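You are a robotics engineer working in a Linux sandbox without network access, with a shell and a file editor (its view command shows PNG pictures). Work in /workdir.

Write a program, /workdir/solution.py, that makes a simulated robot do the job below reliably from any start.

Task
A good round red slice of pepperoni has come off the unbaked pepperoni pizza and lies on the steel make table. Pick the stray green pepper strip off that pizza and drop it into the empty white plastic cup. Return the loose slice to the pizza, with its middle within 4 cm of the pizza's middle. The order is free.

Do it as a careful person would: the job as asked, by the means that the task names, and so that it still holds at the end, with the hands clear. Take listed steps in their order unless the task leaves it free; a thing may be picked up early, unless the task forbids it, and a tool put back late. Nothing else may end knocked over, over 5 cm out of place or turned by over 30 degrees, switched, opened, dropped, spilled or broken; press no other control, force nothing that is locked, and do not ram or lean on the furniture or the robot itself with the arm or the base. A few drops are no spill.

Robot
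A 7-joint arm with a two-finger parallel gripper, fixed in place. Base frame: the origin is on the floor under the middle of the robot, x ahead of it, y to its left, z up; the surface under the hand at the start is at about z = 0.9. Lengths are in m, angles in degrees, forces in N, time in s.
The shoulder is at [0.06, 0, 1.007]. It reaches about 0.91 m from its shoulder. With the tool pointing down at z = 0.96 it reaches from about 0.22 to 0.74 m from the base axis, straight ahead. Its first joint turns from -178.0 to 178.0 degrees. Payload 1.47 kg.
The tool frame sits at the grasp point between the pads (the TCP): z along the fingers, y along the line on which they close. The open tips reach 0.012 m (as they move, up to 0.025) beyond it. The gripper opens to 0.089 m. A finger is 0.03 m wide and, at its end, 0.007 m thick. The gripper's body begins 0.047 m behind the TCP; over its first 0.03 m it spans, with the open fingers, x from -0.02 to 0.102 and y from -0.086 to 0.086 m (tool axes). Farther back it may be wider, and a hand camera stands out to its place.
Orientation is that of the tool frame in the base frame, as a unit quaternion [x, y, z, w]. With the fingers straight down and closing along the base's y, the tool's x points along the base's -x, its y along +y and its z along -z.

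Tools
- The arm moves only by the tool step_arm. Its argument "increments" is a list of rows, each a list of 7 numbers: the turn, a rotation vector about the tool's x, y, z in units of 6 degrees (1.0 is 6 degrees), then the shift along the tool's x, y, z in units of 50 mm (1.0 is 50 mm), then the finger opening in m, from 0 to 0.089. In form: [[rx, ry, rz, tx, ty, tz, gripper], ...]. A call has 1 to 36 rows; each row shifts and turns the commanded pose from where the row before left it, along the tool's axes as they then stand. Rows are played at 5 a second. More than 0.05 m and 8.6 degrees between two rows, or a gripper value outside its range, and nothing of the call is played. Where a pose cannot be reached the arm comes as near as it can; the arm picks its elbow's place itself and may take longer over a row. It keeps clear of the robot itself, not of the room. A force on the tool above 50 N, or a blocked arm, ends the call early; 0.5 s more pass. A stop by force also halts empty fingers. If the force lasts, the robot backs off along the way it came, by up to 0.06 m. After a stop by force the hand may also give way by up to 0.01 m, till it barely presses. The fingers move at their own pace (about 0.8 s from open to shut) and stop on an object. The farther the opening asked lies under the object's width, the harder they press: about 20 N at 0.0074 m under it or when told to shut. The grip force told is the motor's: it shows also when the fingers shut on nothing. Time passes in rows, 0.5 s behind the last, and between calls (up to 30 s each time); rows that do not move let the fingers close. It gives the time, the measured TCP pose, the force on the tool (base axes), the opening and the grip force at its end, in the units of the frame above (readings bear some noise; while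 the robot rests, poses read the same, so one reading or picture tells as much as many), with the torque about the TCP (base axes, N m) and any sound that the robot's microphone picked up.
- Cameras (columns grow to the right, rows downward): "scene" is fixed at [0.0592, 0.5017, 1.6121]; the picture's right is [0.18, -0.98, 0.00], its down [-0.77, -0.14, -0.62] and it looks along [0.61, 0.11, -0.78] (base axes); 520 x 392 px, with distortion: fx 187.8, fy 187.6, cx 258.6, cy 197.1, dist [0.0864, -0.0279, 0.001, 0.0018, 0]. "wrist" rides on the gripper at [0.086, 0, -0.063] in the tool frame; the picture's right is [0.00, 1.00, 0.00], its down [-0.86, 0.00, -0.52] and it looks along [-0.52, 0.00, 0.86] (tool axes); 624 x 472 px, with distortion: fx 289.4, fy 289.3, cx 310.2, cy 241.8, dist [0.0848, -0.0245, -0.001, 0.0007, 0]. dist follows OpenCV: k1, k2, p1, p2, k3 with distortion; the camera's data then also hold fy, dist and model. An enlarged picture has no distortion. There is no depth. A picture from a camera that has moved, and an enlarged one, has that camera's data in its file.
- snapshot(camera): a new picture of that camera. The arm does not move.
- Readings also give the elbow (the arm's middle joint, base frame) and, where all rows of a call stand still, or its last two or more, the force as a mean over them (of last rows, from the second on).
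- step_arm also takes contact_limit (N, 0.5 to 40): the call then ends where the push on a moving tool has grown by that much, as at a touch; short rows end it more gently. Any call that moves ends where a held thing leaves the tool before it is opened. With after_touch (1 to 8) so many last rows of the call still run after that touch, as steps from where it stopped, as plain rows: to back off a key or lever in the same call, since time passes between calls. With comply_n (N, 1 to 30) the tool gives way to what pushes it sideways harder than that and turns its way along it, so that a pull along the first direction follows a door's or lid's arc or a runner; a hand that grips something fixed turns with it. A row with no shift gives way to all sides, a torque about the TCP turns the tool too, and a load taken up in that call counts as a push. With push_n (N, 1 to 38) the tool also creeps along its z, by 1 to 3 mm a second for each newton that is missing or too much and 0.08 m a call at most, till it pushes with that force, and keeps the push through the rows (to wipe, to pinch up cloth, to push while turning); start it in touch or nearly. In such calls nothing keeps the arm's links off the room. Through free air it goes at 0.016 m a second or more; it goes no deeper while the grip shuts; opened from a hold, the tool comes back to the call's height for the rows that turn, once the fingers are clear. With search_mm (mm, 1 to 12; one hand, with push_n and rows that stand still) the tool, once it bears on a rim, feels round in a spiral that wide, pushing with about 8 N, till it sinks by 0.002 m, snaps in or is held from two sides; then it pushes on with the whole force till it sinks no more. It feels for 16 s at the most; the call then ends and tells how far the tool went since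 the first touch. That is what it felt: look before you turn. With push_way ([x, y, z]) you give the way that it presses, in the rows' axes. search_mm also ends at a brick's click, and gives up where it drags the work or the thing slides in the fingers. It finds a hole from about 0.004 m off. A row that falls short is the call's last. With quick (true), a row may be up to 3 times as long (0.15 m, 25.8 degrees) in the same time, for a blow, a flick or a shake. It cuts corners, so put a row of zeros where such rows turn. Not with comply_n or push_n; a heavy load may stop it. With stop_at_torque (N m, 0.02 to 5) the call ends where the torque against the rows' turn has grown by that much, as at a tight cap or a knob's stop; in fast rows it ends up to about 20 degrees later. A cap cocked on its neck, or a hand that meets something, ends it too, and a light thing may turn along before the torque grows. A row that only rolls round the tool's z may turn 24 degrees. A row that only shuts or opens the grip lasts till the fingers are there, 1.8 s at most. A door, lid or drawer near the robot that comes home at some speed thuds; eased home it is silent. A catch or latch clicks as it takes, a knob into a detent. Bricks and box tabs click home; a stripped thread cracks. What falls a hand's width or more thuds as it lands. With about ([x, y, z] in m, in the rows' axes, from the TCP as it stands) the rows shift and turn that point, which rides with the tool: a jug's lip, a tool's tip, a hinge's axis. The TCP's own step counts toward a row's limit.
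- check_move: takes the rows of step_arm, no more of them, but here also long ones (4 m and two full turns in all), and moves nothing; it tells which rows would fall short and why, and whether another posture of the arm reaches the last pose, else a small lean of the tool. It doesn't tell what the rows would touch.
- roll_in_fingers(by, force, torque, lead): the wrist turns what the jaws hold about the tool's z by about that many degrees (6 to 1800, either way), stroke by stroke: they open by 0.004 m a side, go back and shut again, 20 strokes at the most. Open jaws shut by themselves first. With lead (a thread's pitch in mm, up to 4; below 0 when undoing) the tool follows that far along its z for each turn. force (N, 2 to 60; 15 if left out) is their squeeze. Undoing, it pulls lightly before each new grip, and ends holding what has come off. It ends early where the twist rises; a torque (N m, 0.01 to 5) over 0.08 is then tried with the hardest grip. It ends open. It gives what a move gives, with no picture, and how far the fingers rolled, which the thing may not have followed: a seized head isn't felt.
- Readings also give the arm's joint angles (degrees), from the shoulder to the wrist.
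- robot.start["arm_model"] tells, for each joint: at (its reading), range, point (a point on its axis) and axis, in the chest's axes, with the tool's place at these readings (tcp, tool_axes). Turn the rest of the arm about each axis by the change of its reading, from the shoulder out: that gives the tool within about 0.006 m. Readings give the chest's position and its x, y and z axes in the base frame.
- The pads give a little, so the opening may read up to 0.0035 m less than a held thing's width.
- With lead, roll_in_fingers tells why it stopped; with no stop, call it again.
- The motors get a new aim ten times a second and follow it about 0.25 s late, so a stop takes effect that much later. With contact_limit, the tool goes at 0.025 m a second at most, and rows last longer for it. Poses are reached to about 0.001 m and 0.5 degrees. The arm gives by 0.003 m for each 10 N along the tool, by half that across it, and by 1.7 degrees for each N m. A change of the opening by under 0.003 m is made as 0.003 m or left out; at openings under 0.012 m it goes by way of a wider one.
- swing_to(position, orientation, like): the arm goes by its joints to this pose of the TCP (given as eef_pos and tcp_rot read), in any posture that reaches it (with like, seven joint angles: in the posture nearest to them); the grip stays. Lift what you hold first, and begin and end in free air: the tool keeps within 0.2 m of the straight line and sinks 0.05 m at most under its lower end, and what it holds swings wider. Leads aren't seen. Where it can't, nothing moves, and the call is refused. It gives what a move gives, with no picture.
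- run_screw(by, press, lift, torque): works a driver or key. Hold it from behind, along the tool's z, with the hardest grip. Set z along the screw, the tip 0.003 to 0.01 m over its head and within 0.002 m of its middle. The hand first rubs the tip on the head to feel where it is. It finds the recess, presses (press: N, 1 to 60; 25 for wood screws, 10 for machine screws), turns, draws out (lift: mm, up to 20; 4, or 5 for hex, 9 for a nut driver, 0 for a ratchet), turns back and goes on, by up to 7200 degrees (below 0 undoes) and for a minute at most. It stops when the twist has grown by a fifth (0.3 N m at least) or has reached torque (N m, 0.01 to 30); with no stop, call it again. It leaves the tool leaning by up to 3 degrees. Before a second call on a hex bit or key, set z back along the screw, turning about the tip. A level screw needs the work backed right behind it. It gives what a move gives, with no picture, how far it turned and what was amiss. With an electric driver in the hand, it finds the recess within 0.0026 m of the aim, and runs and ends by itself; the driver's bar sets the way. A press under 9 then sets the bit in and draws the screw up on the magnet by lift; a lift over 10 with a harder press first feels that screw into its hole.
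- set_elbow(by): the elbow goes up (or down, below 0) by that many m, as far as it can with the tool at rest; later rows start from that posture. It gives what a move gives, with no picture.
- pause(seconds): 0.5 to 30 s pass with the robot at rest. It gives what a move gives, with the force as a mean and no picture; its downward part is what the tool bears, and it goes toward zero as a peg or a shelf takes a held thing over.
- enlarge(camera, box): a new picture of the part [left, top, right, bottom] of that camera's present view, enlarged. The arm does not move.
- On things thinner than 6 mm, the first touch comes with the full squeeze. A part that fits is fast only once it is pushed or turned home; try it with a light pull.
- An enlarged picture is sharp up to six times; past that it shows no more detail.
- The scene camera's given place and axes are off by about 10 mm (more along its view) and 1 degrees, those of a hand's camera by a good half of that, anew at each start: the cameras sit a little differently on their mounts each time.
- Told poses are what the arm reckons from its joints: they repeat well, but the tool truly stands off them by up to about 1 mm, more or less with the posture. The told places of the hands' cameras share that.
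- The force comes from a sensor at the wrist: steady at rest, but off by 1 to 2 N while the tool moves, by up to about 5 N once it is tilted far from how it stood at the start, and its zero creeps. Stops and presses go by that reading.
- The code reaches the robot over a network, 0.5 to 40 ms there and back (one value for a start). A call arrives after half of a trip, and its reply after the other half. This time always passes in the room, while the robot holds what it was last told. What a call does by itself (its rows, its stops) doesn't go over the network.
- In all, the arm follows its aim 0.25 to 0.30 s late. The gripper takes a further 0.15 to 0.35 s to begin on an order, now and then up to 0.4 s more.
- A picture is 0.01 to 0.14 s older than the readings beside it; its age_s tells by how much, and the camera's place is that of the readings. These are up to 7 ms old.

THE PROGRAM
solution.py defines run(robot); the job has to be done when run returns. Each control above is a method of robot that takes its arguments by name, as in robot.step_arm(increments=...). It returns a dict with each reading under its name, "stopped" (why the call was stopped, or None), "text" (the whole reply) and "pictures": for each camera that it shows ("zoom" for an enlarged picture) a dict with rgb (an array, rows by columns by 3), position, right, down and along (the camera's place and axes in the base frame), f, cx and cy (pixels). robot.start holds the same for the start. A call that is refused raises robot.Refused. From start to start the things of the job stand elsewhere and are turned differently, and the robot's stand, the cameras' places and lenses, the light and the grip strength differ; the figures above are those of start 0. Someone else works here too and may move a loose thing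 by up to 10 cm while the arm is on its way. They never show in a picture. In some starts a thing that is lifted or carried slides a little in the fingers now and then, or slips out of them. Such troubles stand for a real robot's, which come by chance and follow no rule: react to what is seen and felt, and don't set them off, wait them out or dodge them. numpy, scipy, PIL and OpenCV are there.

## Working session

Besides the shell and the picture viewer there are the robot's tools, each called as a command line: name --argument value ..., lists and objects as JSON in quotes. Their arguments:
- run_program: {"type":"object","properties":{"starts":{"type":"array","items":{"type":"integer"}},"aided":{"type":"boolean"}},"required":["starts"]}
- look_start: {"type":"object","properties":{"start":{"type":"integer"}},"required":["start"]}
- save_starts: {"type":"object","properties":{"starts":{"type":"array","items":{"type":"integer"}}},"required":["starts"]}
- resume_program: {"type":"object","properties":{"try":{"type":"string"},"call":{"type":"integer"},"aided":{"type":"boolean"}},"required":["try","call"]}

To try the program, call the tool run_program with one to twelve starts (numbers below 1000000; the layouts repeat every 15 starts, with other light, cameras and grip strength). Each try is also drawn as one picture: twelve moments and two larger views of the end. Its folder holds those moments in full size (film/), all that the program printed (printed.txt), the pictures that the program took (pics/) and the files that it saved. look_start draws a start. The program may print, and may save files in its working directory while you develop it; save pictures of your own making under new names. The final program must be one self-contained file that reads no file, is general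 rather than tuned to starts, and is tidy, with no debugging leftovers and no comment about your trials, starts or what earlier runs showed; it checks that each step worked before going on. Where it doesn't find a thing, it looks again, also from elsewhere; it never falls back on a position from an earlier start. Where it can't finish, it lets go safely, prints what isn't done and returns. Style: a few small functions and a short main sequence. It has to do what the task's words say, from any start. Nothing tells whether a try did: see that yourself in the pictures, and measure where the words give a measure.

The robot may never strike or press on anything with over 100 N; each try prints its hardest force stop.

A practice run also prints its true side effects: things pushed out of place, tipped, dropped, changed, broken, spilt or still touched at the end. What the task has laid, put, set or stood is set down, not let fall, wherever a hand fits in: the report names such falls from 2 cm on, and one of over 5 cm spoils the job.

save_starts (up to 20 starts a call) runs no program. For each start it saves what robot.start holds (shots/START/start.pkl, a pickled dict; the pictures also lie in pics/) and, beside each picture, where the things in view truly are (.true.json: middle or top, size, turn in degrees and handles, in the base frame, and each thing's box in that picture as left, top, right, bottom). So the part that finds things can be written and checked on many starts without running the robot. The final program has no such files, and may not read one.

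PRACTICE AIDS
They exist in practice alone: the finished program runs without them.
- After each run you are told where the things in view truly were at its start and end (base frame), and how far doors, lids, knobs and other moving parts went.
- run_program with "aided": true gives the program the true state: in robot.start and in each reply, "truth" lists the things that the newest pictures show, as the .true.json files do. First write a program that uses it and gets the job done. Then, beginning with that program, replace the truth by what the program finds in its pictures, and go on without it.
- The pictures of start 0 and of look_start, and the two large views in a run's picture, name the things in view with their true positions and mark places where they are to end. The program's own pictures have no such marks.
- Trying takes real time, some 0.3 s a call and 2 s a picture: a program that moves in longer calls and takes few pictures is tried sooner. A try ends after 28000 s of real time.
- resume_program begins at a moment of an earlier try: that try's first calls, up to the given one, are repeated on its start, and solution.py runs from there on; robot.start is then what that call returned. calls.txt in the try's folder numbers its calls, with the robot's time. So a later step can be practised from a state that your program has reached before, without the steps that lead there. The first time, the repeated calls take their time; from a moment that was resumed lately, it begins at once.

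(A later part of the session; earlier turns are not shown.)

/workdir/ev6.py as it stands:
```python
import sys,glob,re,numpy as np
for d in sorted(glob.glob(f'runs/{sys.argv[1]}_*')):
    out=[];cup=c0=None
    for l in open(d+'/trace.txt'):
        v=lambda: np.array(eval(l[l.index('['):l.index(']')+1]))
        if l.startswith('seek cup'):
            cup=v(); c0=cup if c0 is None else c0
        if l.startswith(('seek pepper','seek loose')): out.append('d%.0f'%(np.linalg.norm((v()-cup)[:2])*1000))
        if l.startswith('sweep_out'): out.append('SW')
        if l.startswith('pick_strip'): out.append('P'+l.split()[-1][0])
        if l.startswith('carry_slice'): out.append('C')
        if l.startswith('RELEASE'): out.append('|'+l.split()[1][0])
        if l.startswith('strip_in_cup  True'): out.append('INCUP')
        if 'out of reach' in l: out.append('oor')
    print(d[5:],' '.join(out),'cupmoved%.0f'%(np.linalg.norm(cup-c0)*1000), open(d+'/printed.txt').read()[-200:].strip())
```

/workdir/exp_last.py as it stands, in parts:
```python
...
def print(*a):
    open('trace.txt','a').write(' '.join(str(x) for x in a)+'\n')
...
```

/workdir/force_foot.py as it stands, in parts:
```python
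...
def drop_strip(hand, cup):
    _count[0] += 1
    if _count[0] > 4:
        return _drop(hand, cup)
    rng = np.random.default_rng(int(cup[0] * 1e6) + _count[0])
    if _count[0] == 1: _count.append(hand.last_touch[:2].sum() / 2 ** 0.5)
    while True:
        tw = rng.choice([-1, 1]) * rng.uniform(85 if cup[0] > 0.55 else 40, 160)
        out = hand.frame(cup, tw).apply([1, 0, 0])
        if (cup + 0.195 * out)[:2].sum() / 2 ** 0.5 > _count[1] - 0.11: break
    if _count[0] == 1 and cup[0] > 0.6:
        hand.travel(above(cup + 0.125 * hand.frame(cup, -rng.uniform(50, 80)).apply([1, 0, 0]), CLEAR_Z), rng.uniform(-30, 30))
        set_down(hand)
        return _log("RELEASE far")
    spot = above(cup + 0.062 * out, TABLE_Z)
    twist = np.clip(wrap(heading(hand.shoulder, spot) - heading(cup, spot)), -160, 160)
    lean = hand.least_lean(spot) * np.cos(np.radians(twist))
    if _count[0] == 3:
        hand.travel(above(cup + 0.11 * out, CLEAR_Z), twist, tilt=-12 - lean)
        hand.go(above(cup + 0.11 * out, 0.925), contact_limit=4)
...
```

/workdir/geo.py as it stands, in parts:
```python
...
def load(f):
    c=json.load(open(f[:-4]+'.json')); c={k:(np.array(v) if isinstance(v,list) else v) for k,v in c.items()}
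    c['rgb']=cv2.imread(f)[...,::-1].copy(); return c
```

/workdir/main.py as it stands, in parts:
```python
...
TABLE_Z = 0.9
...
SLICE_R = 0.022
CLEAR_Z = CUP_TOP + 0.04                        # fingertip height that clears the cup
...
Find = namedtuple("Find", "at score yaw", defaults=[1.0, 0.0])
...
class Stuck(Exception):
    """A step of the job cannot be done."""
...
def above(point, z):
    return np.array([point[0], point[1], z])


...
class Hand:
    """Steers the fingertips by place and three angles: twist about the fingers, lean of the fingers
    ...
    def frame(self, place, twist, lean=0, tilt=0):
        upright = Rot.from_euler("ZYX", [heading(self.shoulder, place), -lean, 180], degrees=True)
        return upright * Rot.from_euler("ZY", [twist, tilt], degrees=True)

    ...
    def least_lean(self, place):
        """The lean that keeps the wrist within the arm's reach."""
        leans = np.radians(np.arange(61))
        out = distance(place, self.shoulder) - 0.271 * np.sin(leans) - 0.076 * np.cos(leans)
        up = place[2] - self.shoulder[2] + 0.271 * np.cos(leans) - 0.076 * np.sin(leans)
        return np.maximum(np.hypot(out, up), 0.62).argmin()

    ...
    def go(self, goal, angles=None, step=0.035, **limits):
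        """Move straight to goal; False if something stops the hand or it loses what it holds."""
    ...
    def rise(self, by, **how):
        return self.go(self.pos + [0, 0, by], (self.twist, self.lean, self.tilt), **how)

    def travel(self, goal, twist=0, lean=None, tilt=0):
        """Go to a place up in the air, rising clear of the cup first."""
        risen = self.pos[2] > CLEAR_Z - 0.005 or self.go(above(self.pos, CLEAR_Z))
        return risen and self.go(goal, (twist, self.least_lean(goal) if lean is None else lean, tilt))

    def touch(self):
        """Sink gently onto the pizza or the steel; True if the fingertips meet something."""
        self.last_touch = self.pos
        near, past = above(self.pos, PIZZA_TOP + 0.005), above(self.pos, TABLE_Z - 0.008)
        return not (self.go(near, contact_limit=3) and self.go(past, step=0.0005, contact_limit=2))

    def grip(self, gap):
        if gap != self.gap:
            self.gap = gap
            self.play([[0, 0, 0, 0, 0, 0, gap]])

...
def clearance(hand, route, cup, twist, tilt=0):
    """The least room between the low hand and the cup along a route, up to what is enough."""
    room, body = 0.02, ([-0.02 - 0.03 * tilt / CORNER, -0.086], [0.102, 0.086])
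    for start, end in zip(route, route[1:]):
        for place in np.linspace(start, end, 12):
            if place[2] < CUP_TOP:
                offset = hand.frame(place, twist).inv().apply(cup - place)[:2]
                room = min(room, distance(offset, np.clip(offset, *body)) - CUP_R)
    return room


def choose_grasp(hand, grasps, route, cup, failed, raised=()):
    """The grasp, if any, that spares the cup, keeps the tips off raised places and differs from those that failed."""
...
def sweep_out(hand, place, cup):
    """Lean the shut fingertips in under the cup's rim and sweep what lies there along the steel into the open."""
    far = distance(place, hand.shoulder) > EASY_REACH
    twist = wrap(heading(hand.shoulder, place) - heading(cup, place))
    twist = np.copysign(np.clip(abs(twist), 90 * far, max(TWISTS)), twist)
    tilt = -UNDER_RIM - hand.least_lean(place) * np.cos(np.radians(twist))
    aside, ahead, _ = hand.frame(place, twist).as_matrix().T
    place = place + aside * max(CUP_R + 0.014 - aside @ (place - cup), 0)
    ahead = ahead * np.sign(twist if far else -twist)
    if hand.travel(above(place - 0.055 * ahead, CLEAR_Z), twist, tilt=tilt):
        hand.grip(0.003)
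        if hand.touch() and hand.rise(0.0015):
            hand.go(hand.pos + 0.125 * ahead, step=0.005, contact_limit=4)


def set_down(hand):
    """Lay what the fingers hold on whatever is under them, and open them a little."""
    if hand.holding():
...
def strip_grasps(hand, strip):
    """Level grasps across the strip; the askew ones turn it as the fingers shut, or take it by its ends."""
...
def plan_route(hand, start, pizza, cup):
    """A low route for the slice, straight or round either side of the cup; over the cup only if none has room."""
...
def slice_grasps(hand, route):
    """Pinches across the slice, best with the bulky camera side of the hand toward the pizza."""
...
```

View /workdir/runs/046_start309/film.png

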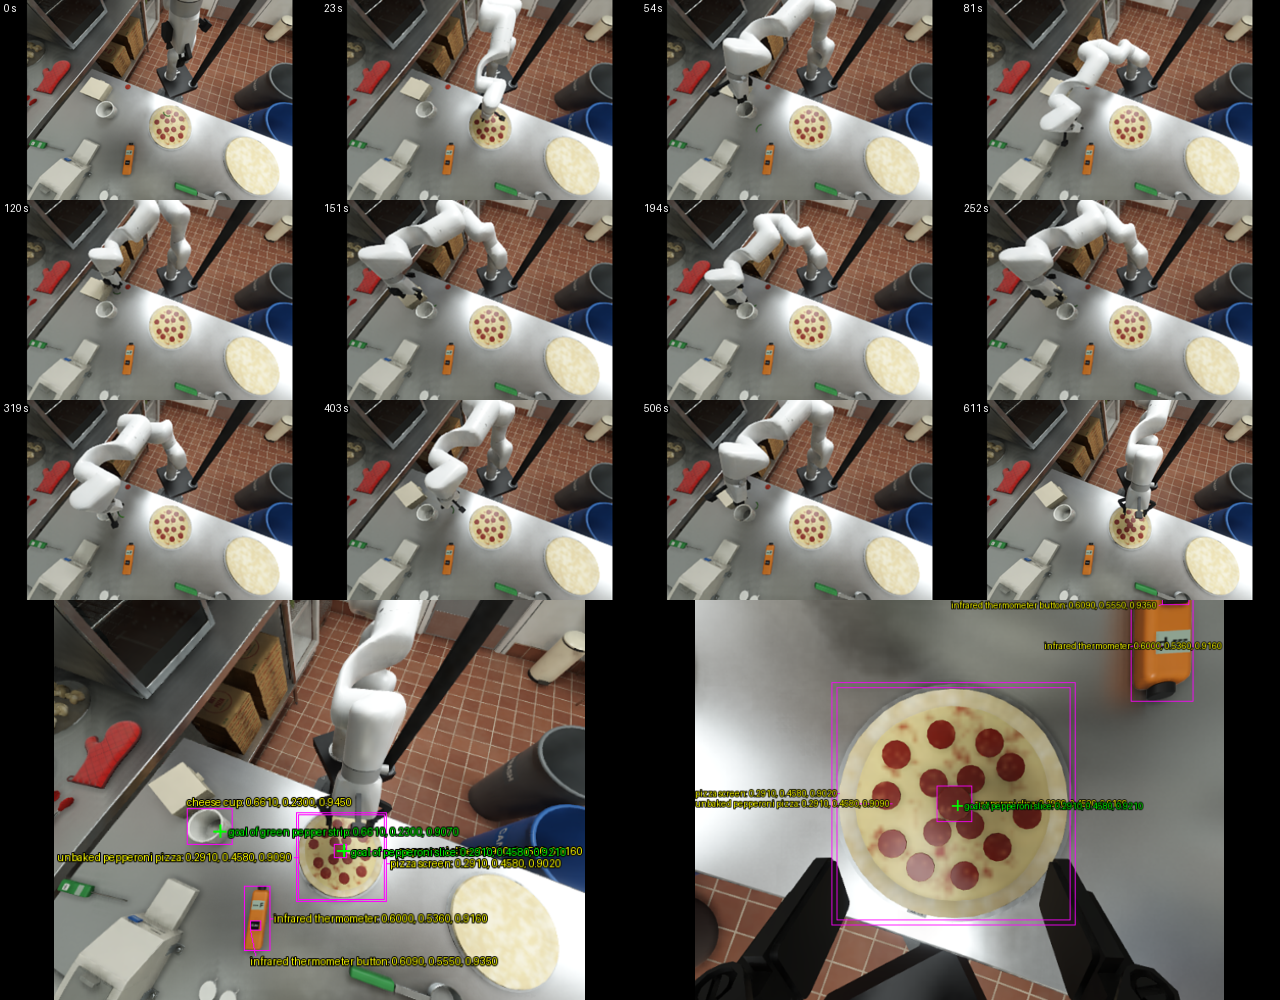

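```bash
cd /workdir && python3 - <<'EOF'
s = open('main.py').read()
s = s.replace("offset = hand.frame(place, twist).inv().apply(cup - place)[:2]", "offset = hand.frame(place, twist, hand.least_lean(place)).inv().apply(cup - place)[:2]")
s = s.replace('''    if hand.travel(above(place - 0.055 * ahead, CLEAR_Z), twist, tilt=tilt):
        hand.grip(0.003)
        if hand.touch() and hand.rise(0.0015):
            hand.go(hand.pos + 0.125 * ahead, step=0.005, contact_limit=4)
''', '''    hand.grip(0.003)
    down = hand.travel(above(place - 0.055 * ahead, CLEAR_Z), twist, tilt=tilt) and hand.touch()
    if not down or hand.pos[2] > TABLE_Z + 0.009:
        raise Stuck("the hand finds no room beside the cup")
    hand.rise(0.0015)
    hand.go(hand.pos + 0.125 * ahead, step=0.005, contact_limit=4)
''')
open('main.py','w').write(s)
t = open('force_foot.py').read()
t = t.replace("-rng.uniform(50, 80)", "-rng.uniform(95, 115)").replace("rng.uniform(-30, 30))", "rng.uniform(-30, 30) * 3)").replace("tw = rng.choice([-1, 1]) * rng.uniform(85 if cup[0] > 0.55 else 40, 160)", "tw = -rng.uniform(105 if cup[0] > 0.55 else 40, 175)")
open('force_foot.py','w').write(t)
EOF
cat main.py shim.py force_foot.py > solution.py; awk 'length>120' main.py; python3 - <<'EOF'
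import time, numpy as np, pickle, glob
import sys; sys.path.insert(0,'/workdir')
import main as m
class R: start = pickle.load(open(sorted(glob.glob('/workdir/shots/*/start.pkl'))[0],'rb'))
h = m.Hand(R)
t=time.process_time(); route=m.plan_route(h,np.array([.57,.18,.9]),np.array([.32,.49,.915]),np.array([.45,.3,.99])); g=m.choose_grasp(h,m.slice_grasps(h,route),route,np.array([.45,.3,.99]),[]); print(time.process_time()-t, np.round(route,2).tolist(), g)
st=m.Find(np.array([.32,.42,.915]),yaw=130); t=time.process_time(); print(m.choose_grasp(h,m.strip_grasps(h,st),[st.at]*2,np.array([.45,.3,.99]),[]), time.process_time()-t)
EOF
```

```text
0.267565394 [[0.57, 0.18, 0.94], [0.58, 0.41, 0.94], [0.32, 0.49, 0.94]] Grasp(twist=10, tilt=0, shift=0, gap=0.052, cost=np.float64(3.981697575665724))
Grasp(twist=np.float64(-71.75572193716962), tilt=0, shift=np.float64(0.0), gap=np.float64(0.036), cost=np.float64(2.391857397905654)) 0.0523560099999999
```

run_program --starts '[306,310,325,308,302]'

```text
start 306: the program ran to its end; ended at 411 s after 193 calls; force stops 0; side effects: none; picture: runs/047_start306/film.png
truly, at the start (base frame, m): green pepper strip middle [0.204, 0.402, 0.916], turned -51.0 degrees; cheese cup middle [0.696, 0.294, 0.945], turned 83.0 degrees; pepperoni slice middle [0.53, 0.182, 0.901], turned 17.0 degrees; unbaked pepperoni pizza middle [0.208, 0.477, 0.909], turned 20.0 degrees; pizza screen middle [0.208, 0.477, 0.902], turned -45.0 degrees
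truly, at the end (base frame, m): cheese cup middle [0.702, 0.285, 0.945], turned 87.0 degrees; pepperoni slice middle [0.208, 0.477, 0.916], turned 68.0 degrees; unbaked pepperoni pizza middle [0.208, 0.477, 0.909], turned 20.0 degrees; pizza screen middle [0.208, 0.477, 0.902], turned -45.0 degrees; make table right drawer middle [0.326, 0.397, 0.764], slid to 0.0 (shut 0.0, open 0.343); infrared thermometer middle [0.517, 0.555, 0.916], turned 155.0 degrees; infrared thermometer button middle [0.526, 0.574, 0.935], slid to -0.0 (shut 0.0, open 0.002)
truly, parts that move: make table right drawer slides from 0 (shut) to 343 (open) mm: 0 at the start, 0 to 0 on the way, 0 at the end; infrared thermometer button slides from 0 (shut) to 2 (open) mm: -0 at the start, -0 to -0 on the way, -0 at the end; takeaway wing box lid turns from 0 (shut) to 150 (open) degrees: -0 at the start, -0 to -0 on the way, -0 at the end; ticket print button slides from 0 (shut) to 2 (open) mm: -0 at the start, -0 to -0 on the way, -0 at the end; ticket printer lid turns from 0 (shut) to 88 (open) degrees: -0 at the start, -0 to -0 on the way, -0 at the end; make table left drawer slides from 0 (shut) to 343 (open) mm: 0 at the start, 0 to 0 on the way, 0 at the end

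start 310: the program ran to its end; ended at 469 s after 212 calls; force stops 0; side effects: none; picture: runs/047_start310/film.png
truly, at the start (base frame, m): green pepper strip middle [0.323, 0.419, 0.916], turned -51.0 degrees; cheese cup middle [0.746, 0.304, 0.945], turned 8.0 degrees; pepperoni slice middle [0.571, 0.183, 0.901], turned 106.0 degrees; unbaked pepperoni pizza middle [0.326, 0.494, 0.909], turned 20.0 degrees
truly, at the end (base frame, m): cheese cup middle [0.763, 0.299, 0.945], turned 9.0 degrees; pepperoni slice middle [0.328, 0.495, 0.916], turned 149.0 degrees; unbaked pepperoni pizza middle [0.325, 0.492, 0.909], turned 19.0 degrees; pizza screen middle [0.326, 0.494, 0.902], turned -45.0 degrees; infrared thermometer middle [0.636, 0.572, 0.916], turned 155.0 degrees
truly, parts that move: make table right drawer slides from 0 (shut) to 343 (open) mm: 0 at the start, 0 to 0 on the way, 0 at the end; takeaway wing box lid turns from 0 (shut) to 150 (open) degrees: -0 at the start, -0 to -0 on the way, -0 at the end; ticket print button slides from 0 (shut) to 2 (open) mm: -0 at the start, -0 to -0 on the way, -0 at the end; infrared thermometer button slides from 0 (shut) to 2 (open) mm: -0 at the start, -0 to -0 on the way, -0 at the end

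start 325: the program ran to its end; ended at 493 s after 218 calls; force stops 0; side effects: none; picture: runs/047_start325/film.png
truly, at the start (base frame, m): green pepper strip middle [0.323, 0.419, 0.916], turned -51.0 degrees; cheese cup middle [0.746, 0.303, 0.945], turned 8.0 degrees; pepperoni slice middle [0.571, 0.182, 0.901], turned 106.0 degrees; unbaked pepperoni pizza middle [0.327, 0.494, 0.909], turned 20.0 degrees
truly, at the end (base frame, m): cheese cup middle [0.746, 0.303, 0.945], turned 7.0 degrees; pepperoni slice middle [0.324, 0.496, 0.916], turned 154.0 degrees; unbaked pepperoni pizza middle [0.326, 0.493, 0.909], turned 19.0 degrees; pizza screen middle [0.327, 0.494, 0.902], turned -45.0 degrees; make table right drawer middle [0.326, 0.467, 0.764], slid to 0.0 (shut 0.0, open 0.343); infrared thermometer middle [0.636, 0.571, 0.916], turned 155.0 degrees; infrared thermometer button middle [0.645, 0.59, 0.935], slid to -0.0 (shut 0.0, open 0.002)
truly, parts that move: make table right drawer slides from 0 (shut) to 343 (open) mm: 0 at the start, 0 to 0 on the way, 0 at the end; infrared thermometer button slides from 0 (shut) to 2 (open) mm: -0 at the start, -0 to -0 on the way, -0 at the end; takeaway wing box lid turns from 0 (shut) to 150 (open) degrees: -0 at the start, -0 to -0 on the way, -0 at the end; ticket printer lid turns from 0 (shut) to 88 (open) degrees: -0 at the start, -0 to -0 on the way, -0 at the end

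start 308: the program ran to its end; ended at 486 s after 206 calls; force stops 0; side effects: none; picture: runs/047_start308/film.png
truly, at the start (base frame, m): green pepper strip middle [0.257, 0.344, 0.916], turned -51.0 degrees; cheese cup middle [0.675, 0.222, 0.945], turned -18.0 degrees; pepperoni slice middle [0.496, 0.085, 0.901], turned 110.0 degrees; unbaked pepperoni pizza middle [0.261, 0.418, 0.909], turned 20.0 degrees; pizza screen middle [0.261, 0.418, 0.902], turned -45.0 degrees
truly, at the end (base frame, m): cheese cup middle [0.69, 0.222, 0.945], turned -18.0 degrees; pepperoni slice middle [0.262, 0.413, 0.915], turned 162.0 degrees; unbaked pepperoni pizza middle [0.26, 0.417, 0.909], turned 20.0 degrees; pizza screen middle [0.261, 0.418, 0.902], turned -45.0 degrees; make table right drawer middle [0.29, 0.361, 0.764], slid to 0.0 (shut 0.0, open 0.343); infrared thermometer middle [0.57, 0.496, 0.916], turned 155.0 degrees; infrared thermometer button middle [0.579, 0.515, 0.935], slid to -0.0 (shut 0.0, open 0.002)
truly, parts that move: make table right drawer slides from 0 (shut) to 343 (open) mm: 0 at the start, 0 to 0 on the way, 0 at the end; infrared thermometer button slides from 0 (shut) to 2 (open) mm: -0 at the start, -0 to -0 on the way, -0 at the end; takeaway wing box lid turns from 0 (shut) to 150 (open) degrees: -0 at the start, -0 to -0 on the way, -0 at the end; ticket print button slides from 0 (shut) to 2 (open) mm: -0 at the start, -0 to -0 on the way, -0 at the end; ticket printer lid turns from 0 (shut) to 88 (open) degrees: -0 at the start, -0 to -0 on the way, -0 at the end

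start 302: the program ran to its end; ended at 516 s after 231 calls; force stops 0; side effects: none; picture: runs/047_start302/film.png
truly, at the start (base frame, m): green pepper strip middle [0.324, 0.348, 0.916], turned -51.0 degrees; cheese cup middle [0.622, 0.27, 0.945], turned 151.0 degrees; pepperoni slice middle [0.571, 0.142, 0.901], turned 23.0 degrees; unbaked pepperoni pizza middle [0.327, 0.422, 0.909], turned 20.0 degrees; pizza screen middle [0.327, 0.422, 0.902], turned -45.0 degrees
truly, at the end (base frame, m): cheese cup middle [0.627, 0.269, 0.945], turned 151.0 degrees; pepperoni slice middle [0.327, 0.424, 0.916], turned 67.0 degrees; unbaked pepperoni pizza middle [0.327, 0.422, 0.909], turned 20.0 degrees; pizza screen middle [0.327, 0.422, 0.902], turned -45.0 degrees; infrared thermometer middle [0.636, 0.5, 0.916], turned 155.0 degrees; infrared thermometer button middle [0.645, 0.519, 0.935], slid to -0.0 (shut 0.0, open 0.002)
truly, parts that move: make table right drawer slides from 0 (shut) to 343 (open) mm: 0 at the start, 0 to 0 on the way, 0 at the end; infrared thermometer button slides from 0 (shut) to 2 (open) mm: -0 at the start, -0 to -0 on the way, -0 at the end; takeaway wing box lid turns from 0 (shut) to 150 (open) degrees: -0 at the start, -0 to -0 on the way, -0 at the end; ticket print button slides from 0 (shut) to 2 (open) mm: -0 at the start, -0 to -0 on the way, -0 at the end; ticket printer lid turns from 0 (shut) to 88 (open) degrees: -0 at the start, -0 to -0 on the way, -0 at the end
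```

```bash
cd /workdir && python3 ev6.py 047 | cut -c1-300; grep -h -B2 "seek loose" runs/04[67]_*/trace.txt | grep find_added | sort | uniq -c | sort -rn | head; cp main.py main_v6.py; sed -n '/^def clearance/,$p' main.py
```

```text
047_start302 d309 PT |f d127 PT |p d152 PT |r d78 PT |p d69 SW d110 PT INCUP d172 C d172 C d172 C cupmoved7 
047_start306 d506 PT |f d125 PT |p d196 PT |r d78 PT |p d55 SW d102 PT INCUP d204 C cupmoved9 
047_start308 d435 PT |f d126 PT |p d142 PT |r d80 PT |p d59 SW d66 SW d81 PT INCUP d241 C cupmoved15 
047_start310 d436 PT |f d126 SW d138 PT |p d107 PT |r d83 PT |p d120 PT INCUP d226 C d226 C cupmoved21 
047_start325 d440 PT |f d127 SW d158 PT |p d79 SW d111 PT |r d77 PT |p d92 SW d130 PT INCUP d214 C cupmoved4 
     13 find_added  None
def clearance(hand, route, cup, twist, tilt=0):
    """The least room between the low hand and the cup along a route, up to what is enough."""
    room, body = 0.02, ([-0.02 - 0.03 * tilt / CORNER, -0.086], [0.102, 0.086])
    for start, end in zip(route, route[1:]):
        for place in np.linspace(start, end, 12):
            if place[2] < CUP_TOP:
                offset = hand.frame(place, twist, hand.least_lean(place)).inv().apply(cup - place)[:2]
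                room = min(room, distance(offset, np.clip(offset, *body)) - CUP_R)
    return room


def choose_grasp(hand, grasps, route, cup, failed, raised=()):
    """The grasp, if any, that spares the cup, keeps the tips off raised places and differs from those that failed."""
    def cost(grasp):
        turn = hand.frame(route[0], grasp.twist).as_matrix()
        aimed = np.add(route, grasp.shift * turn[:, 0])
        x, y = np.abs((np.reshape(raised, (-1, 2)) - aimed[0, :2]) @ turn[:2, :2]).T
        underfoot = np.sum((x < (0.0065 if grasp.tilt else 0.017)) & (np.abs(y - grasp.gap / 2) < 0.008))
        repeats = sum(distance(place, route[0]) < 0.02 and abs(grasp.twist - tried.twist) < 15
                      and grasp.tilt == tried.tilt for place, tried in failed)
        room = clearance(hand, aimed, cup, grasp.twist, grasp.tilt)
        return room < 0.008, grasp.cost + underfoot + 20 * repeats - 2000 * room

    grasp = min(grasps, key=cost, default=None)
    if grasp is None or cost(grasp)[0]:
        return None
    failed.append((route[0], grasp))
    return grasp


def straddle(hand, find, thing, grasp):
    """Stand the fingertips down on both sides of a flat thing, after a close look that it is still there."""
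    shift = hand.frame(thing.at, grasp.twist).apply([grasp.shift, 0, 0])
    if not hand.travel(above(thing.at + shift, CLEAR_Z), grasp.twist, tilt=grasp.tilt):
        return False
    hand.grip(grasp.gap)
    if not hand.go(thing.at + shift + [0, 0, 0.02], contact_limit=5):
        return False
    seen = find(hand.look(), thing.at, 0.02)
    if seen is None or abs(wrap(2 * (seen.yaw - thing.yaw))) > 50:
        return False
    return hand.go(above(seen.at + shift, hand.pos[2])) and hand.touch()


def sweep_out(hand, place, cup):
    """Lean the shut fingertips in under the cup's rim and sweep what lies there along the steel into the open."""
    far = distance(place, hand.shoulder) > EASY_REACH
    twist = wrap(heading(hand.shoulder, place) - heading(cup, place))
    twist = np.copysign(np.clip(abs(twist), 90 * far, max(TWISTS)), twist)
    tilt = -UNDER_RIM - hand.least_lean(place) * np.cos(np.radians(twist))
    aside, ahead, _ = hand.frame(place, twist).as_matrix().T
    place = place + aside * max(CUP_R + 0.014 - aside @ (place - cup), 0)
    ahead = ahead * np.sign(twist if far else -twist)
    hand.grip(0.003)
    down = hand.travel(above(place - 0.055 * ahead, CLEAR_Z), twist, tilt=tilt) and hand.touch()
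    if not down or hand.pos[2] > TABLE_Z + 0.009:
        raise Stuck("the hand finds no room beside the cup")
    hand.rise(0.0015)
    hand.go(hand.pos + 0.125 * ahead, step=0.005, contact_limit=4)


def set_down(hand):
    """Lay what the fingers hold on whatever is under them, and open them a little."""
    if hand.holding():
        hand.touch()
        hand.rise(0.001)
    hand.release()


def strip_grasps(hand, strip):
    """Level grasps across the strip; the askew ones turn it as the fingers shut, or take it by its ends."""
    along, lean = heading(hand.shoulder, strip.at) - strip.yaw, hand.least_lean(strip.at)
    for end, skew, shift in product((0, 180), range(-75, 91, 15), (0, -0.012, 0.012)):
        twist = wrap(along + end + skew)
        turned, askew = np.exp(1j * np.radians([twist, skew]))
        heel = 0.01 * min(lean / CORNER, 1) * turned.real       # a leaning fingertip stands on its heel
        if abs(twist) <= max(TWISTS) and lean * abs(turned.imag) < 5:
            cost = skew ** 2 / 60 + abs(twist) / 30 + 800 * abs(shift)
            yield Grasp(twist, 0, heel + shift * askew.real, 0.036 * (1 + abs(askew.imag)), cost)


def pick_strip(hand, strip, grasp):
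    if not straddle(hand, find_strip, strip, grasp):
        return False
    hand.rise(0.0015 + (grasp.gap - 0.036) / 8)     # the fingertips reach farther as they shut
    hand.grip(0.0133)
    if hand.now["gripper_force"] < 3:               # the strip lies on its narrow side
        hand.grip(0.005)
    return hand.rise(0.02, step=0.01) and hand.holding()


def drop_strip(hand, cup):
    """Carry the strip over the cup, see that the cup is still there, and open the fingers inside it."""
    hand.travel(above(cup, CLEAR_Z))
    if not hand.holding():
        return
    seen = find_cup(hand.look(), cup, 0.15)
    if seen is None or seen.score < 0.5 or distance(seen.at, cup) > 0.02:
        seen = seek(hand, "cup", find_cup, cup, cup)
    if hand.travel(above(seen.at, CLEAR_Z)):
        depth = np.interp(hand.lean, [0, 30], [0.04, 0.015])
        hand.rise(CUP_TOP - depth - CLEAR_Z, contact_limit=3)
        hand.release()
    elif hand.holding():
        raise Stuck("the hand did not get over the cup")


def bin_strip(hand, pizza, cup):
    """Get the strip into the cup, and tell where the cup then stands."""
    hints, failed = [pizza], []
    for _ in range(TRIES):
        strip = seek(hand, "pepper strip", find_strip, pizza, *hints, past=cup)
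        hints = [strip.at, pizza]
        raised = crust(pizza) if distance(strip.at, pizza) > PIZZA_R else ()
        grasp = choose_grasp(hand, strip_grasps(hand, strip), [strip.at] * 2, cup, failed, raised)
        if grasp is None:
            sweep_out(hand, strip.at, cup)
        elif pick_strip(hand, strip, grasp):
            drop_strip(hand, cup)
            hints = [hand.pos, (hand.pos + strip.at) / 2] + hints
        cup = seek(hand, "cup", find_cup, pizza, cup).at
        if strip_in_cup(hand.view, cup):
            return cup
    raise Stuck("it could not be taken up and kept in the fingers")


def plan_route(hand, start, pizza, cup):
    """A low route for the slice, straight or round either side of the cup; over the cup only if none has room."""
    aside = np.cross(pizza - start, [0, 0, 1])
    aside *= 0.17 * np.sign(aside @ (cup - hand.shoulder)) / np.linalg.norm(aside)
    for height, via in ((0.012, []), (0.027, [cup + aside]), (0.012, [cup - aside])):
        route = [above(place, PIZZA_TOP + height) for place in (start, *via, pizza)]
        if max(clearance(hand, route, cup, twist) for twist in TWISTS) > 0.008:
            return route
    return [route[0], above(start, CLEAR_Z), above(pizza, CLEAR_Z), route[-1]]


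def slice_grasps(hand, route):
    """Pinches across the slice, best with the bulky camera side of the hand toward the pizza."""
    start = route[0]
    facing = heading(hand.shoulder, start) - heading(start, route[-1]) if hand.least_lean(start) == 0 else 0
    for twist, (tilt, shift, cost) in product(TWISTS, ((0, 0, 0), (0, -0.007, 6), (0, 0.007, 6), (CORNER, 0, 10))):
        if tilt == 0 or abs(twist) <= 110:
            yield Grasp(twist, tilt, shift, 2 * SLICE_R + 0.008, cost + abs(wrap(twist - facing)) / 30)


def carry_slice(hand, route, toppings, squeeze):
    """Pinch the slice lightly by its edges and take it to the pizza's middle, as long as it stays in the fingers."""
    hand.grip(2 * SLICE_R - squeeze)
    hand.settle(1)
    if not (hand.rise(route[0][2] - hand.pos[2], step=0.005) and hand.holding()):
        return
    for place in route[1:]:
        if not (hand.go(place, step=0.02) and hand.holding()):
            return
    centre = toppings.match(hand.look(), 0.13)[2]
    if centre is not None and distance(centre, hand.pos) > 0.006:
        hand.go(above(centre, hand.pos[2]), step=0.02)


def cup_in_way(hand, route, cup, earlier):
    """Whether the cup has shifted into the route since an earlier picture of the fixed camera."""
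    before, after = find_cup(earlier, cup, 0.06), find_cup(hand.look("scene"), cup, 0.16)
    if not (before and after) or min(before.score, after.score) < 0.6 or distance(before.at, after.at) < 0.02:
        return False
    return clearance(hand, route, cup + after.at - before.at, hand.twist, hand.tilt) < 0.01


def return_slice(hand, pizza, cup):
    """Get the loose slice to the middle of the pizza."""
    toppings, hints, failed = None, [], []
    for setbacks in range(TRIES):
        pizza = seek(hand, "pizza", find_pizza, pizza, pizza).at
        toppings = toppings or Toppings(hand.view, pizza)
        toppings.centre = pizza
        laid = toppings.find_added(hand.view, pizza, 0.2)
        if laid and distance(laid.at, pizza) < 0.028:
            return
        scene = hand.look("scene")
        loose = seek(hand, "loose slice", toppings.find_slice, pizza, *([laid.at] if laid else []), *hints, past=cup)
        route = plan_route(hand, loose.at, pizza, cup)
        grasp = choose_grasp(hand, slice_grasps(hand, route), route, cup, failed, toppings.raised(hand.view, loose.at))
        if grasp is None:
            sweep_out(hand, loose.at, cup)
        if grasp and straddle(hand, toppings.find_slice, loose, grasp) and not cup_in_way(hand, route, cup, scene):
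            carry_slice(hand, route, toppings, GENTLE if setbacks < 2 else FIRMER)
            set_down(hand)
            hints = [hand.pos, loose.at]
        else:
            cup, hints = seek(hand, "cup", find_cup, pizza, cup).at, [loose.at]
    raise Stuck("it could not be taken up and kept in the fingers")


def let_go(hand):
    """Put anything still held back where it was taken from, and lift the hand clear."""
    if hand.holding():
        hand.travel(above(hand.last_touch, CLEAR_Z))
    set_down(hand)
    hand.travel(above(hand.pos, VIEW_Z), hand.twist)


def attempt(hand, aim, step, *places):
    """Run a step; if it cannot be finished, say so and let go safely."""
    try:
        return step(hand, *places)
    except (Stuck, hand.robot.Refused) as trouble:
        print(f"Not done: {aim} ({trouble}).")
        let_go(hand)
        return None


def locate(hand):
    pizza = seek(hand, "pizza", find_pizza, hand.home).at
    return pizza, seek(hand, "cup", find_cup, pizza).at


def run(robot):
    hand = Hand(robot)
    places = attempt(hand, "neither the strip nor the slice was moved", locate)
    if places:
        pizza, cup = places
        filled_cup = attempt(hand, "the pepper strip is not in the cup", bin_strip, pizza, cup)
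        cup = cup if filled_cup is None else filled_cup
        attempt(hand, "the slice is not in the middle of the pizza", return_slice, pizza, cup)
```

```bash
cd /workdir && cat > force_sweep_slice.py <<'EOF'

_choose, _n = choose_grasp, [0]
def choose_grasp(hand, grasps, route, cup, failed, raised=()):
    grasps = list(grasps)
    if grasps and grasps[0].gap == 2 * SLICE_R + 0.008 and _n[0] < 1:
        _n[0] += 1
        return None
    return _choose(hand, grasps, route, cup, failed, raised)
EOF
cat main.py shim.py force_sweep_slice.py > solution.py
```

```text
(no output)
```

run_program --starts '[302,307,303]'

```text
start 302: the program ran to its end; ended at 148 s after 72 calls; force stops 0; side effects: none; picture: runs/048_start302/film.png
truly, at the start (base frame, m): green pepper strip middle [0.324, 0.348, 0.916], turned -51.0 degrees; cheese cup middle [0.622, 0.27, 0.945], turned 151.0 degrees; pepperoni slice middle [0.571, 0.142, 0.901], turned 23.0 degrees; unbaked pepperoni pizza middle [0.327, 0.422, 0.909], turned 20.0 degrees; pizza screen middle [0.327, 0.422, 0.902], turned -45.0 degrees
truly, at the end (base frame, m): cheese cup middle [0.622, 0.27, 0.945], turned 151.0 degrees; pepperoni slice middle [0.326, 0.423, 0.916], turned 70.0 degrees; unbaked pepperoni pizza middle [0.327, 0.422, 0.909], turned 20.0 degrees; pizza screen middle [0.327, 0.422, 0.902], turned -45.0 degrees; infrared thermometer middle [0.636, 0.5, 0.916], turned 155.0 degrees; infrared thermometer button middle [0.645, 0.519, 0.935], slid to -0.0 (shut 0.0, open 0.002)
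truly, parts that move: make table right drawer slides from 0 (shut) to 343 (open) mm: 0 at the start, 0 to 0 on the way, 0 at the end; infrared thermometer button slides from 0 (shut) to 2 (open) mm: -0 at the start, -0 to -0 on the way, -0 at the end; takeaway wing box lid turns from 0 (shut) to 150 (open) degrees: -0 at the start, -0 to -0 on the way, -0 at the end; ticket print button slides from 0 (shut) to 2 (open) mm: -0 at the start, -0 to -0 on the way, -0 at the end; ticket printer lid turns from 0 (shut) to 88 (open) degrees: -0 at the start, -0 to -0 on the way, -0 at the end

start 307: the program ran to its end; ended at 144 s after 75 calls; force stops 0; side effects: none; picture: runs/048_start307/film.png
truly, at the start (base frame, m): green pepper strip middle [0.321, 0.421, 0.916], turned -51.0 degrees; cheese cup middle [0.51, 0.147, 0.945], turned -138.0 degrees; pepperoni slice middle [0.582, 0.271, 0.901], turned 12.0 degrees; unbaked pepperoni pizza middle [0.324, 0.496, 0.909], turned 20.0 degrees
truly, at the end (base frame, m): cheese cup middle [0.51, 0.147, 0.945], turned -138.0 degrees; pepperoni slice middle [0.33, 0.491, 0.916], turned 57.0 degrees; unbaked pepperoni pizza middle [0.324, 0.496, 0.909], turned 20.0 degrees; pizza screen middle [0.324, 0.496, 0.902], turned -45.0 degrees; infrared thermometer middle [0.634, 0.574, 0.916], turned 155.0 degrees
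truly, parts that move: make table right drawer slides from 0 (shut) to 343 (open) mm: 0 at the start, 0 to 0 on the way, 0 at the end; takeaway wing box lid turns from 0 (shut) to 150 (open) degrees: -0 at the start, -0 to -0 on the way, -0 at the end; infrared thermometer button slides from 0 (shut) to 2 (open) mm: -0 at the start, -0 to -0 on the way, -0 at the end

start 303: the program ran to its end; ended at 139 s after 73 calls; force stops 0; side effects: none; picture: runs/048_start303/film.png
truly, at the start (base frame, m): green pepper strip middle [0.175, 0.497, 0.916], turned -51.0 degrees; cheese cup middle [0.576, 0.483, 0.945], turned -178.0 degrees; pepperoni slice middle [0.399, 0.405, 0.901], turned -38.0 degrees; unbaked pepperoni pizza middle [0.178, 0.571, 0.909], turned 20.0 degrees; pizza screen middle [0.178, 0.571, 0.902], turned -45.0 degrees
truly, at the end (base frame, m): green pepper strip middle [0.592, 0.482, 0.908], turned -99.0 degrees; cheese cup middle [0.576, 0.483, 0.945], turned -178.0 degrees; pepperoni slice middle [0.18, 0.573, 0.916], turned -12.0 degrees; unbaked pepperoni pizza middle [0.178, 0.571, 0.909], turned 20.0 degrees; pizza screen middle [0.178, 0.571, 0.902], turned -45.0 degrees; infrared thermometer middle [0.487, 0.649, 0.916], turned 155.0 degrees; infrared thermometer button middle [0.496, 0.668, 0.935], slid to -0.0 (shut 0.0, open 0.002)
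truly, parts that move: infrared thermometer button slides from 0 (shut) to 2 (open) mm: -0 at the start, -0 to -0 on the way, -0 at the end; make table right drawer slides from 0 (shut) to 343 (open) mm: 0 at the start, 0 to 0 on the way, 0 at the end; ticket print button slides from 0 (shut) to 2 (open) mm: -0 at the start, -0 to -0 on the way, -0 at the end; takeaway wing box lid turns from 0 (shut) to 150 (open) degrees: -0 at the start, -0 to -0 on the way, -0 at the end
```

```bash
cd /workdir && python3 ev6.py 048 | cut -c1-300; for d in runs/048_*; do grep -B4 "sweep_out" $d/trace.txt | cut -c1-120; grep "seek loose" $d/trace.txt; done
```

```text
048_start302 d309 PT INCUP d139 SW d140 C cupmoved1 
048_start303 d405 PT INCUP d196 SW d197 C cupmoved2 
048_start307 d333 PT INCUP d142 SW d84 C cupmoved2 
  t69 n4 [0.5205, 0.163, 0.9198] tw127 l0 g3.2/3.0 f0.0 Fz0.5 
  t77 n57 [0.5204, 0.163, 0.9024] tw127 l0 g3.2/3.0 f0.1 Fz0.8 stopped in row 36: the force on the tool
  t78 n1 [0.5202, 0.1632, 0.9034] tw127 l0 g3.2/3.0 f0.1 Fz0.5 
  t81 n26 [0.5624, 0.147, 0.9038] tw127 l0 g3.2/3.0 f0.1 Fz0.6 stopped in row 11: the force on the tool
sweep_out  None
seek loose slice [0.571, 0.143, 0.9] s0.94 y0
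seek loose slice [0.587, 0.137, 0.9] s0.96 y0
  t66 n4 [0.4218, 0.3537, 0.9197] tw-154 l0 g3.6/3.0 f0.0 Fz0.3 
  t75 n57 [0.4215, 0.3543, 0.9023] tw-154 l0 g3.6/3.0 f0.0 Fz0.7 stopped in row 3: the force on the tool 
  t76 n1 [0.4213, 0.3541, 0.9031] tw-154 l0 g3.6/3.0 f0.1 Fz0.2 
  t79 n26 [0.4006, 0.4039, 0.9046] tw-154 l0 g3.6/3.0 f0.1 Fz1.9 stopped in row 13: the force on the tool
sweep_out  None
seek loose slice [0.399, 0.405, 0.9] s0.93 y0
seek loose slice [0.39, 0.427, 0.9] s0.91 y0
  t68 n4 [0.6304, 0.2971, 0.9197] tw-90 l0 g3.6/3.0 f0.0 Fz0.2 
  t77 n57 [0.6302, 0.2969, 0.9019] tw-90 l0 g3.6/3.0 f0.0 Fz1.1 stopped in row 4: the force on the tool 
  t78 n1 [0.63, 0.2969, 0.903] tw-90 l0 g3.6/3.0 f0.1 Fz0.3 
  t83 n26 [0.5308, 0.2461, 0.9046] tw-90 l0 g3.6/3.0 f0.1 Fz2.0 stopped in row 25: the force on the tool
sweep_out  None
seek loose slice [0.581, 0.272, 0.9] s0.96 y0
seek loose slice [0.515, 0.233, 0.9] s0.92 y0
```

```bash
cd /workdir && cp main.py main_v6.py && cp main.py solution.py && awk 'length>120' solution.py; python3 -m pyflakes solution.py 2>&1 | head; grep -n "open(\|print(\|truth\|_log" solution.py; wc -l solution.py
```

```text
python3.13: No module named pyflakes
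677:        print(f"Not done: {aim} ({trouble}).")
694 solution.py
```

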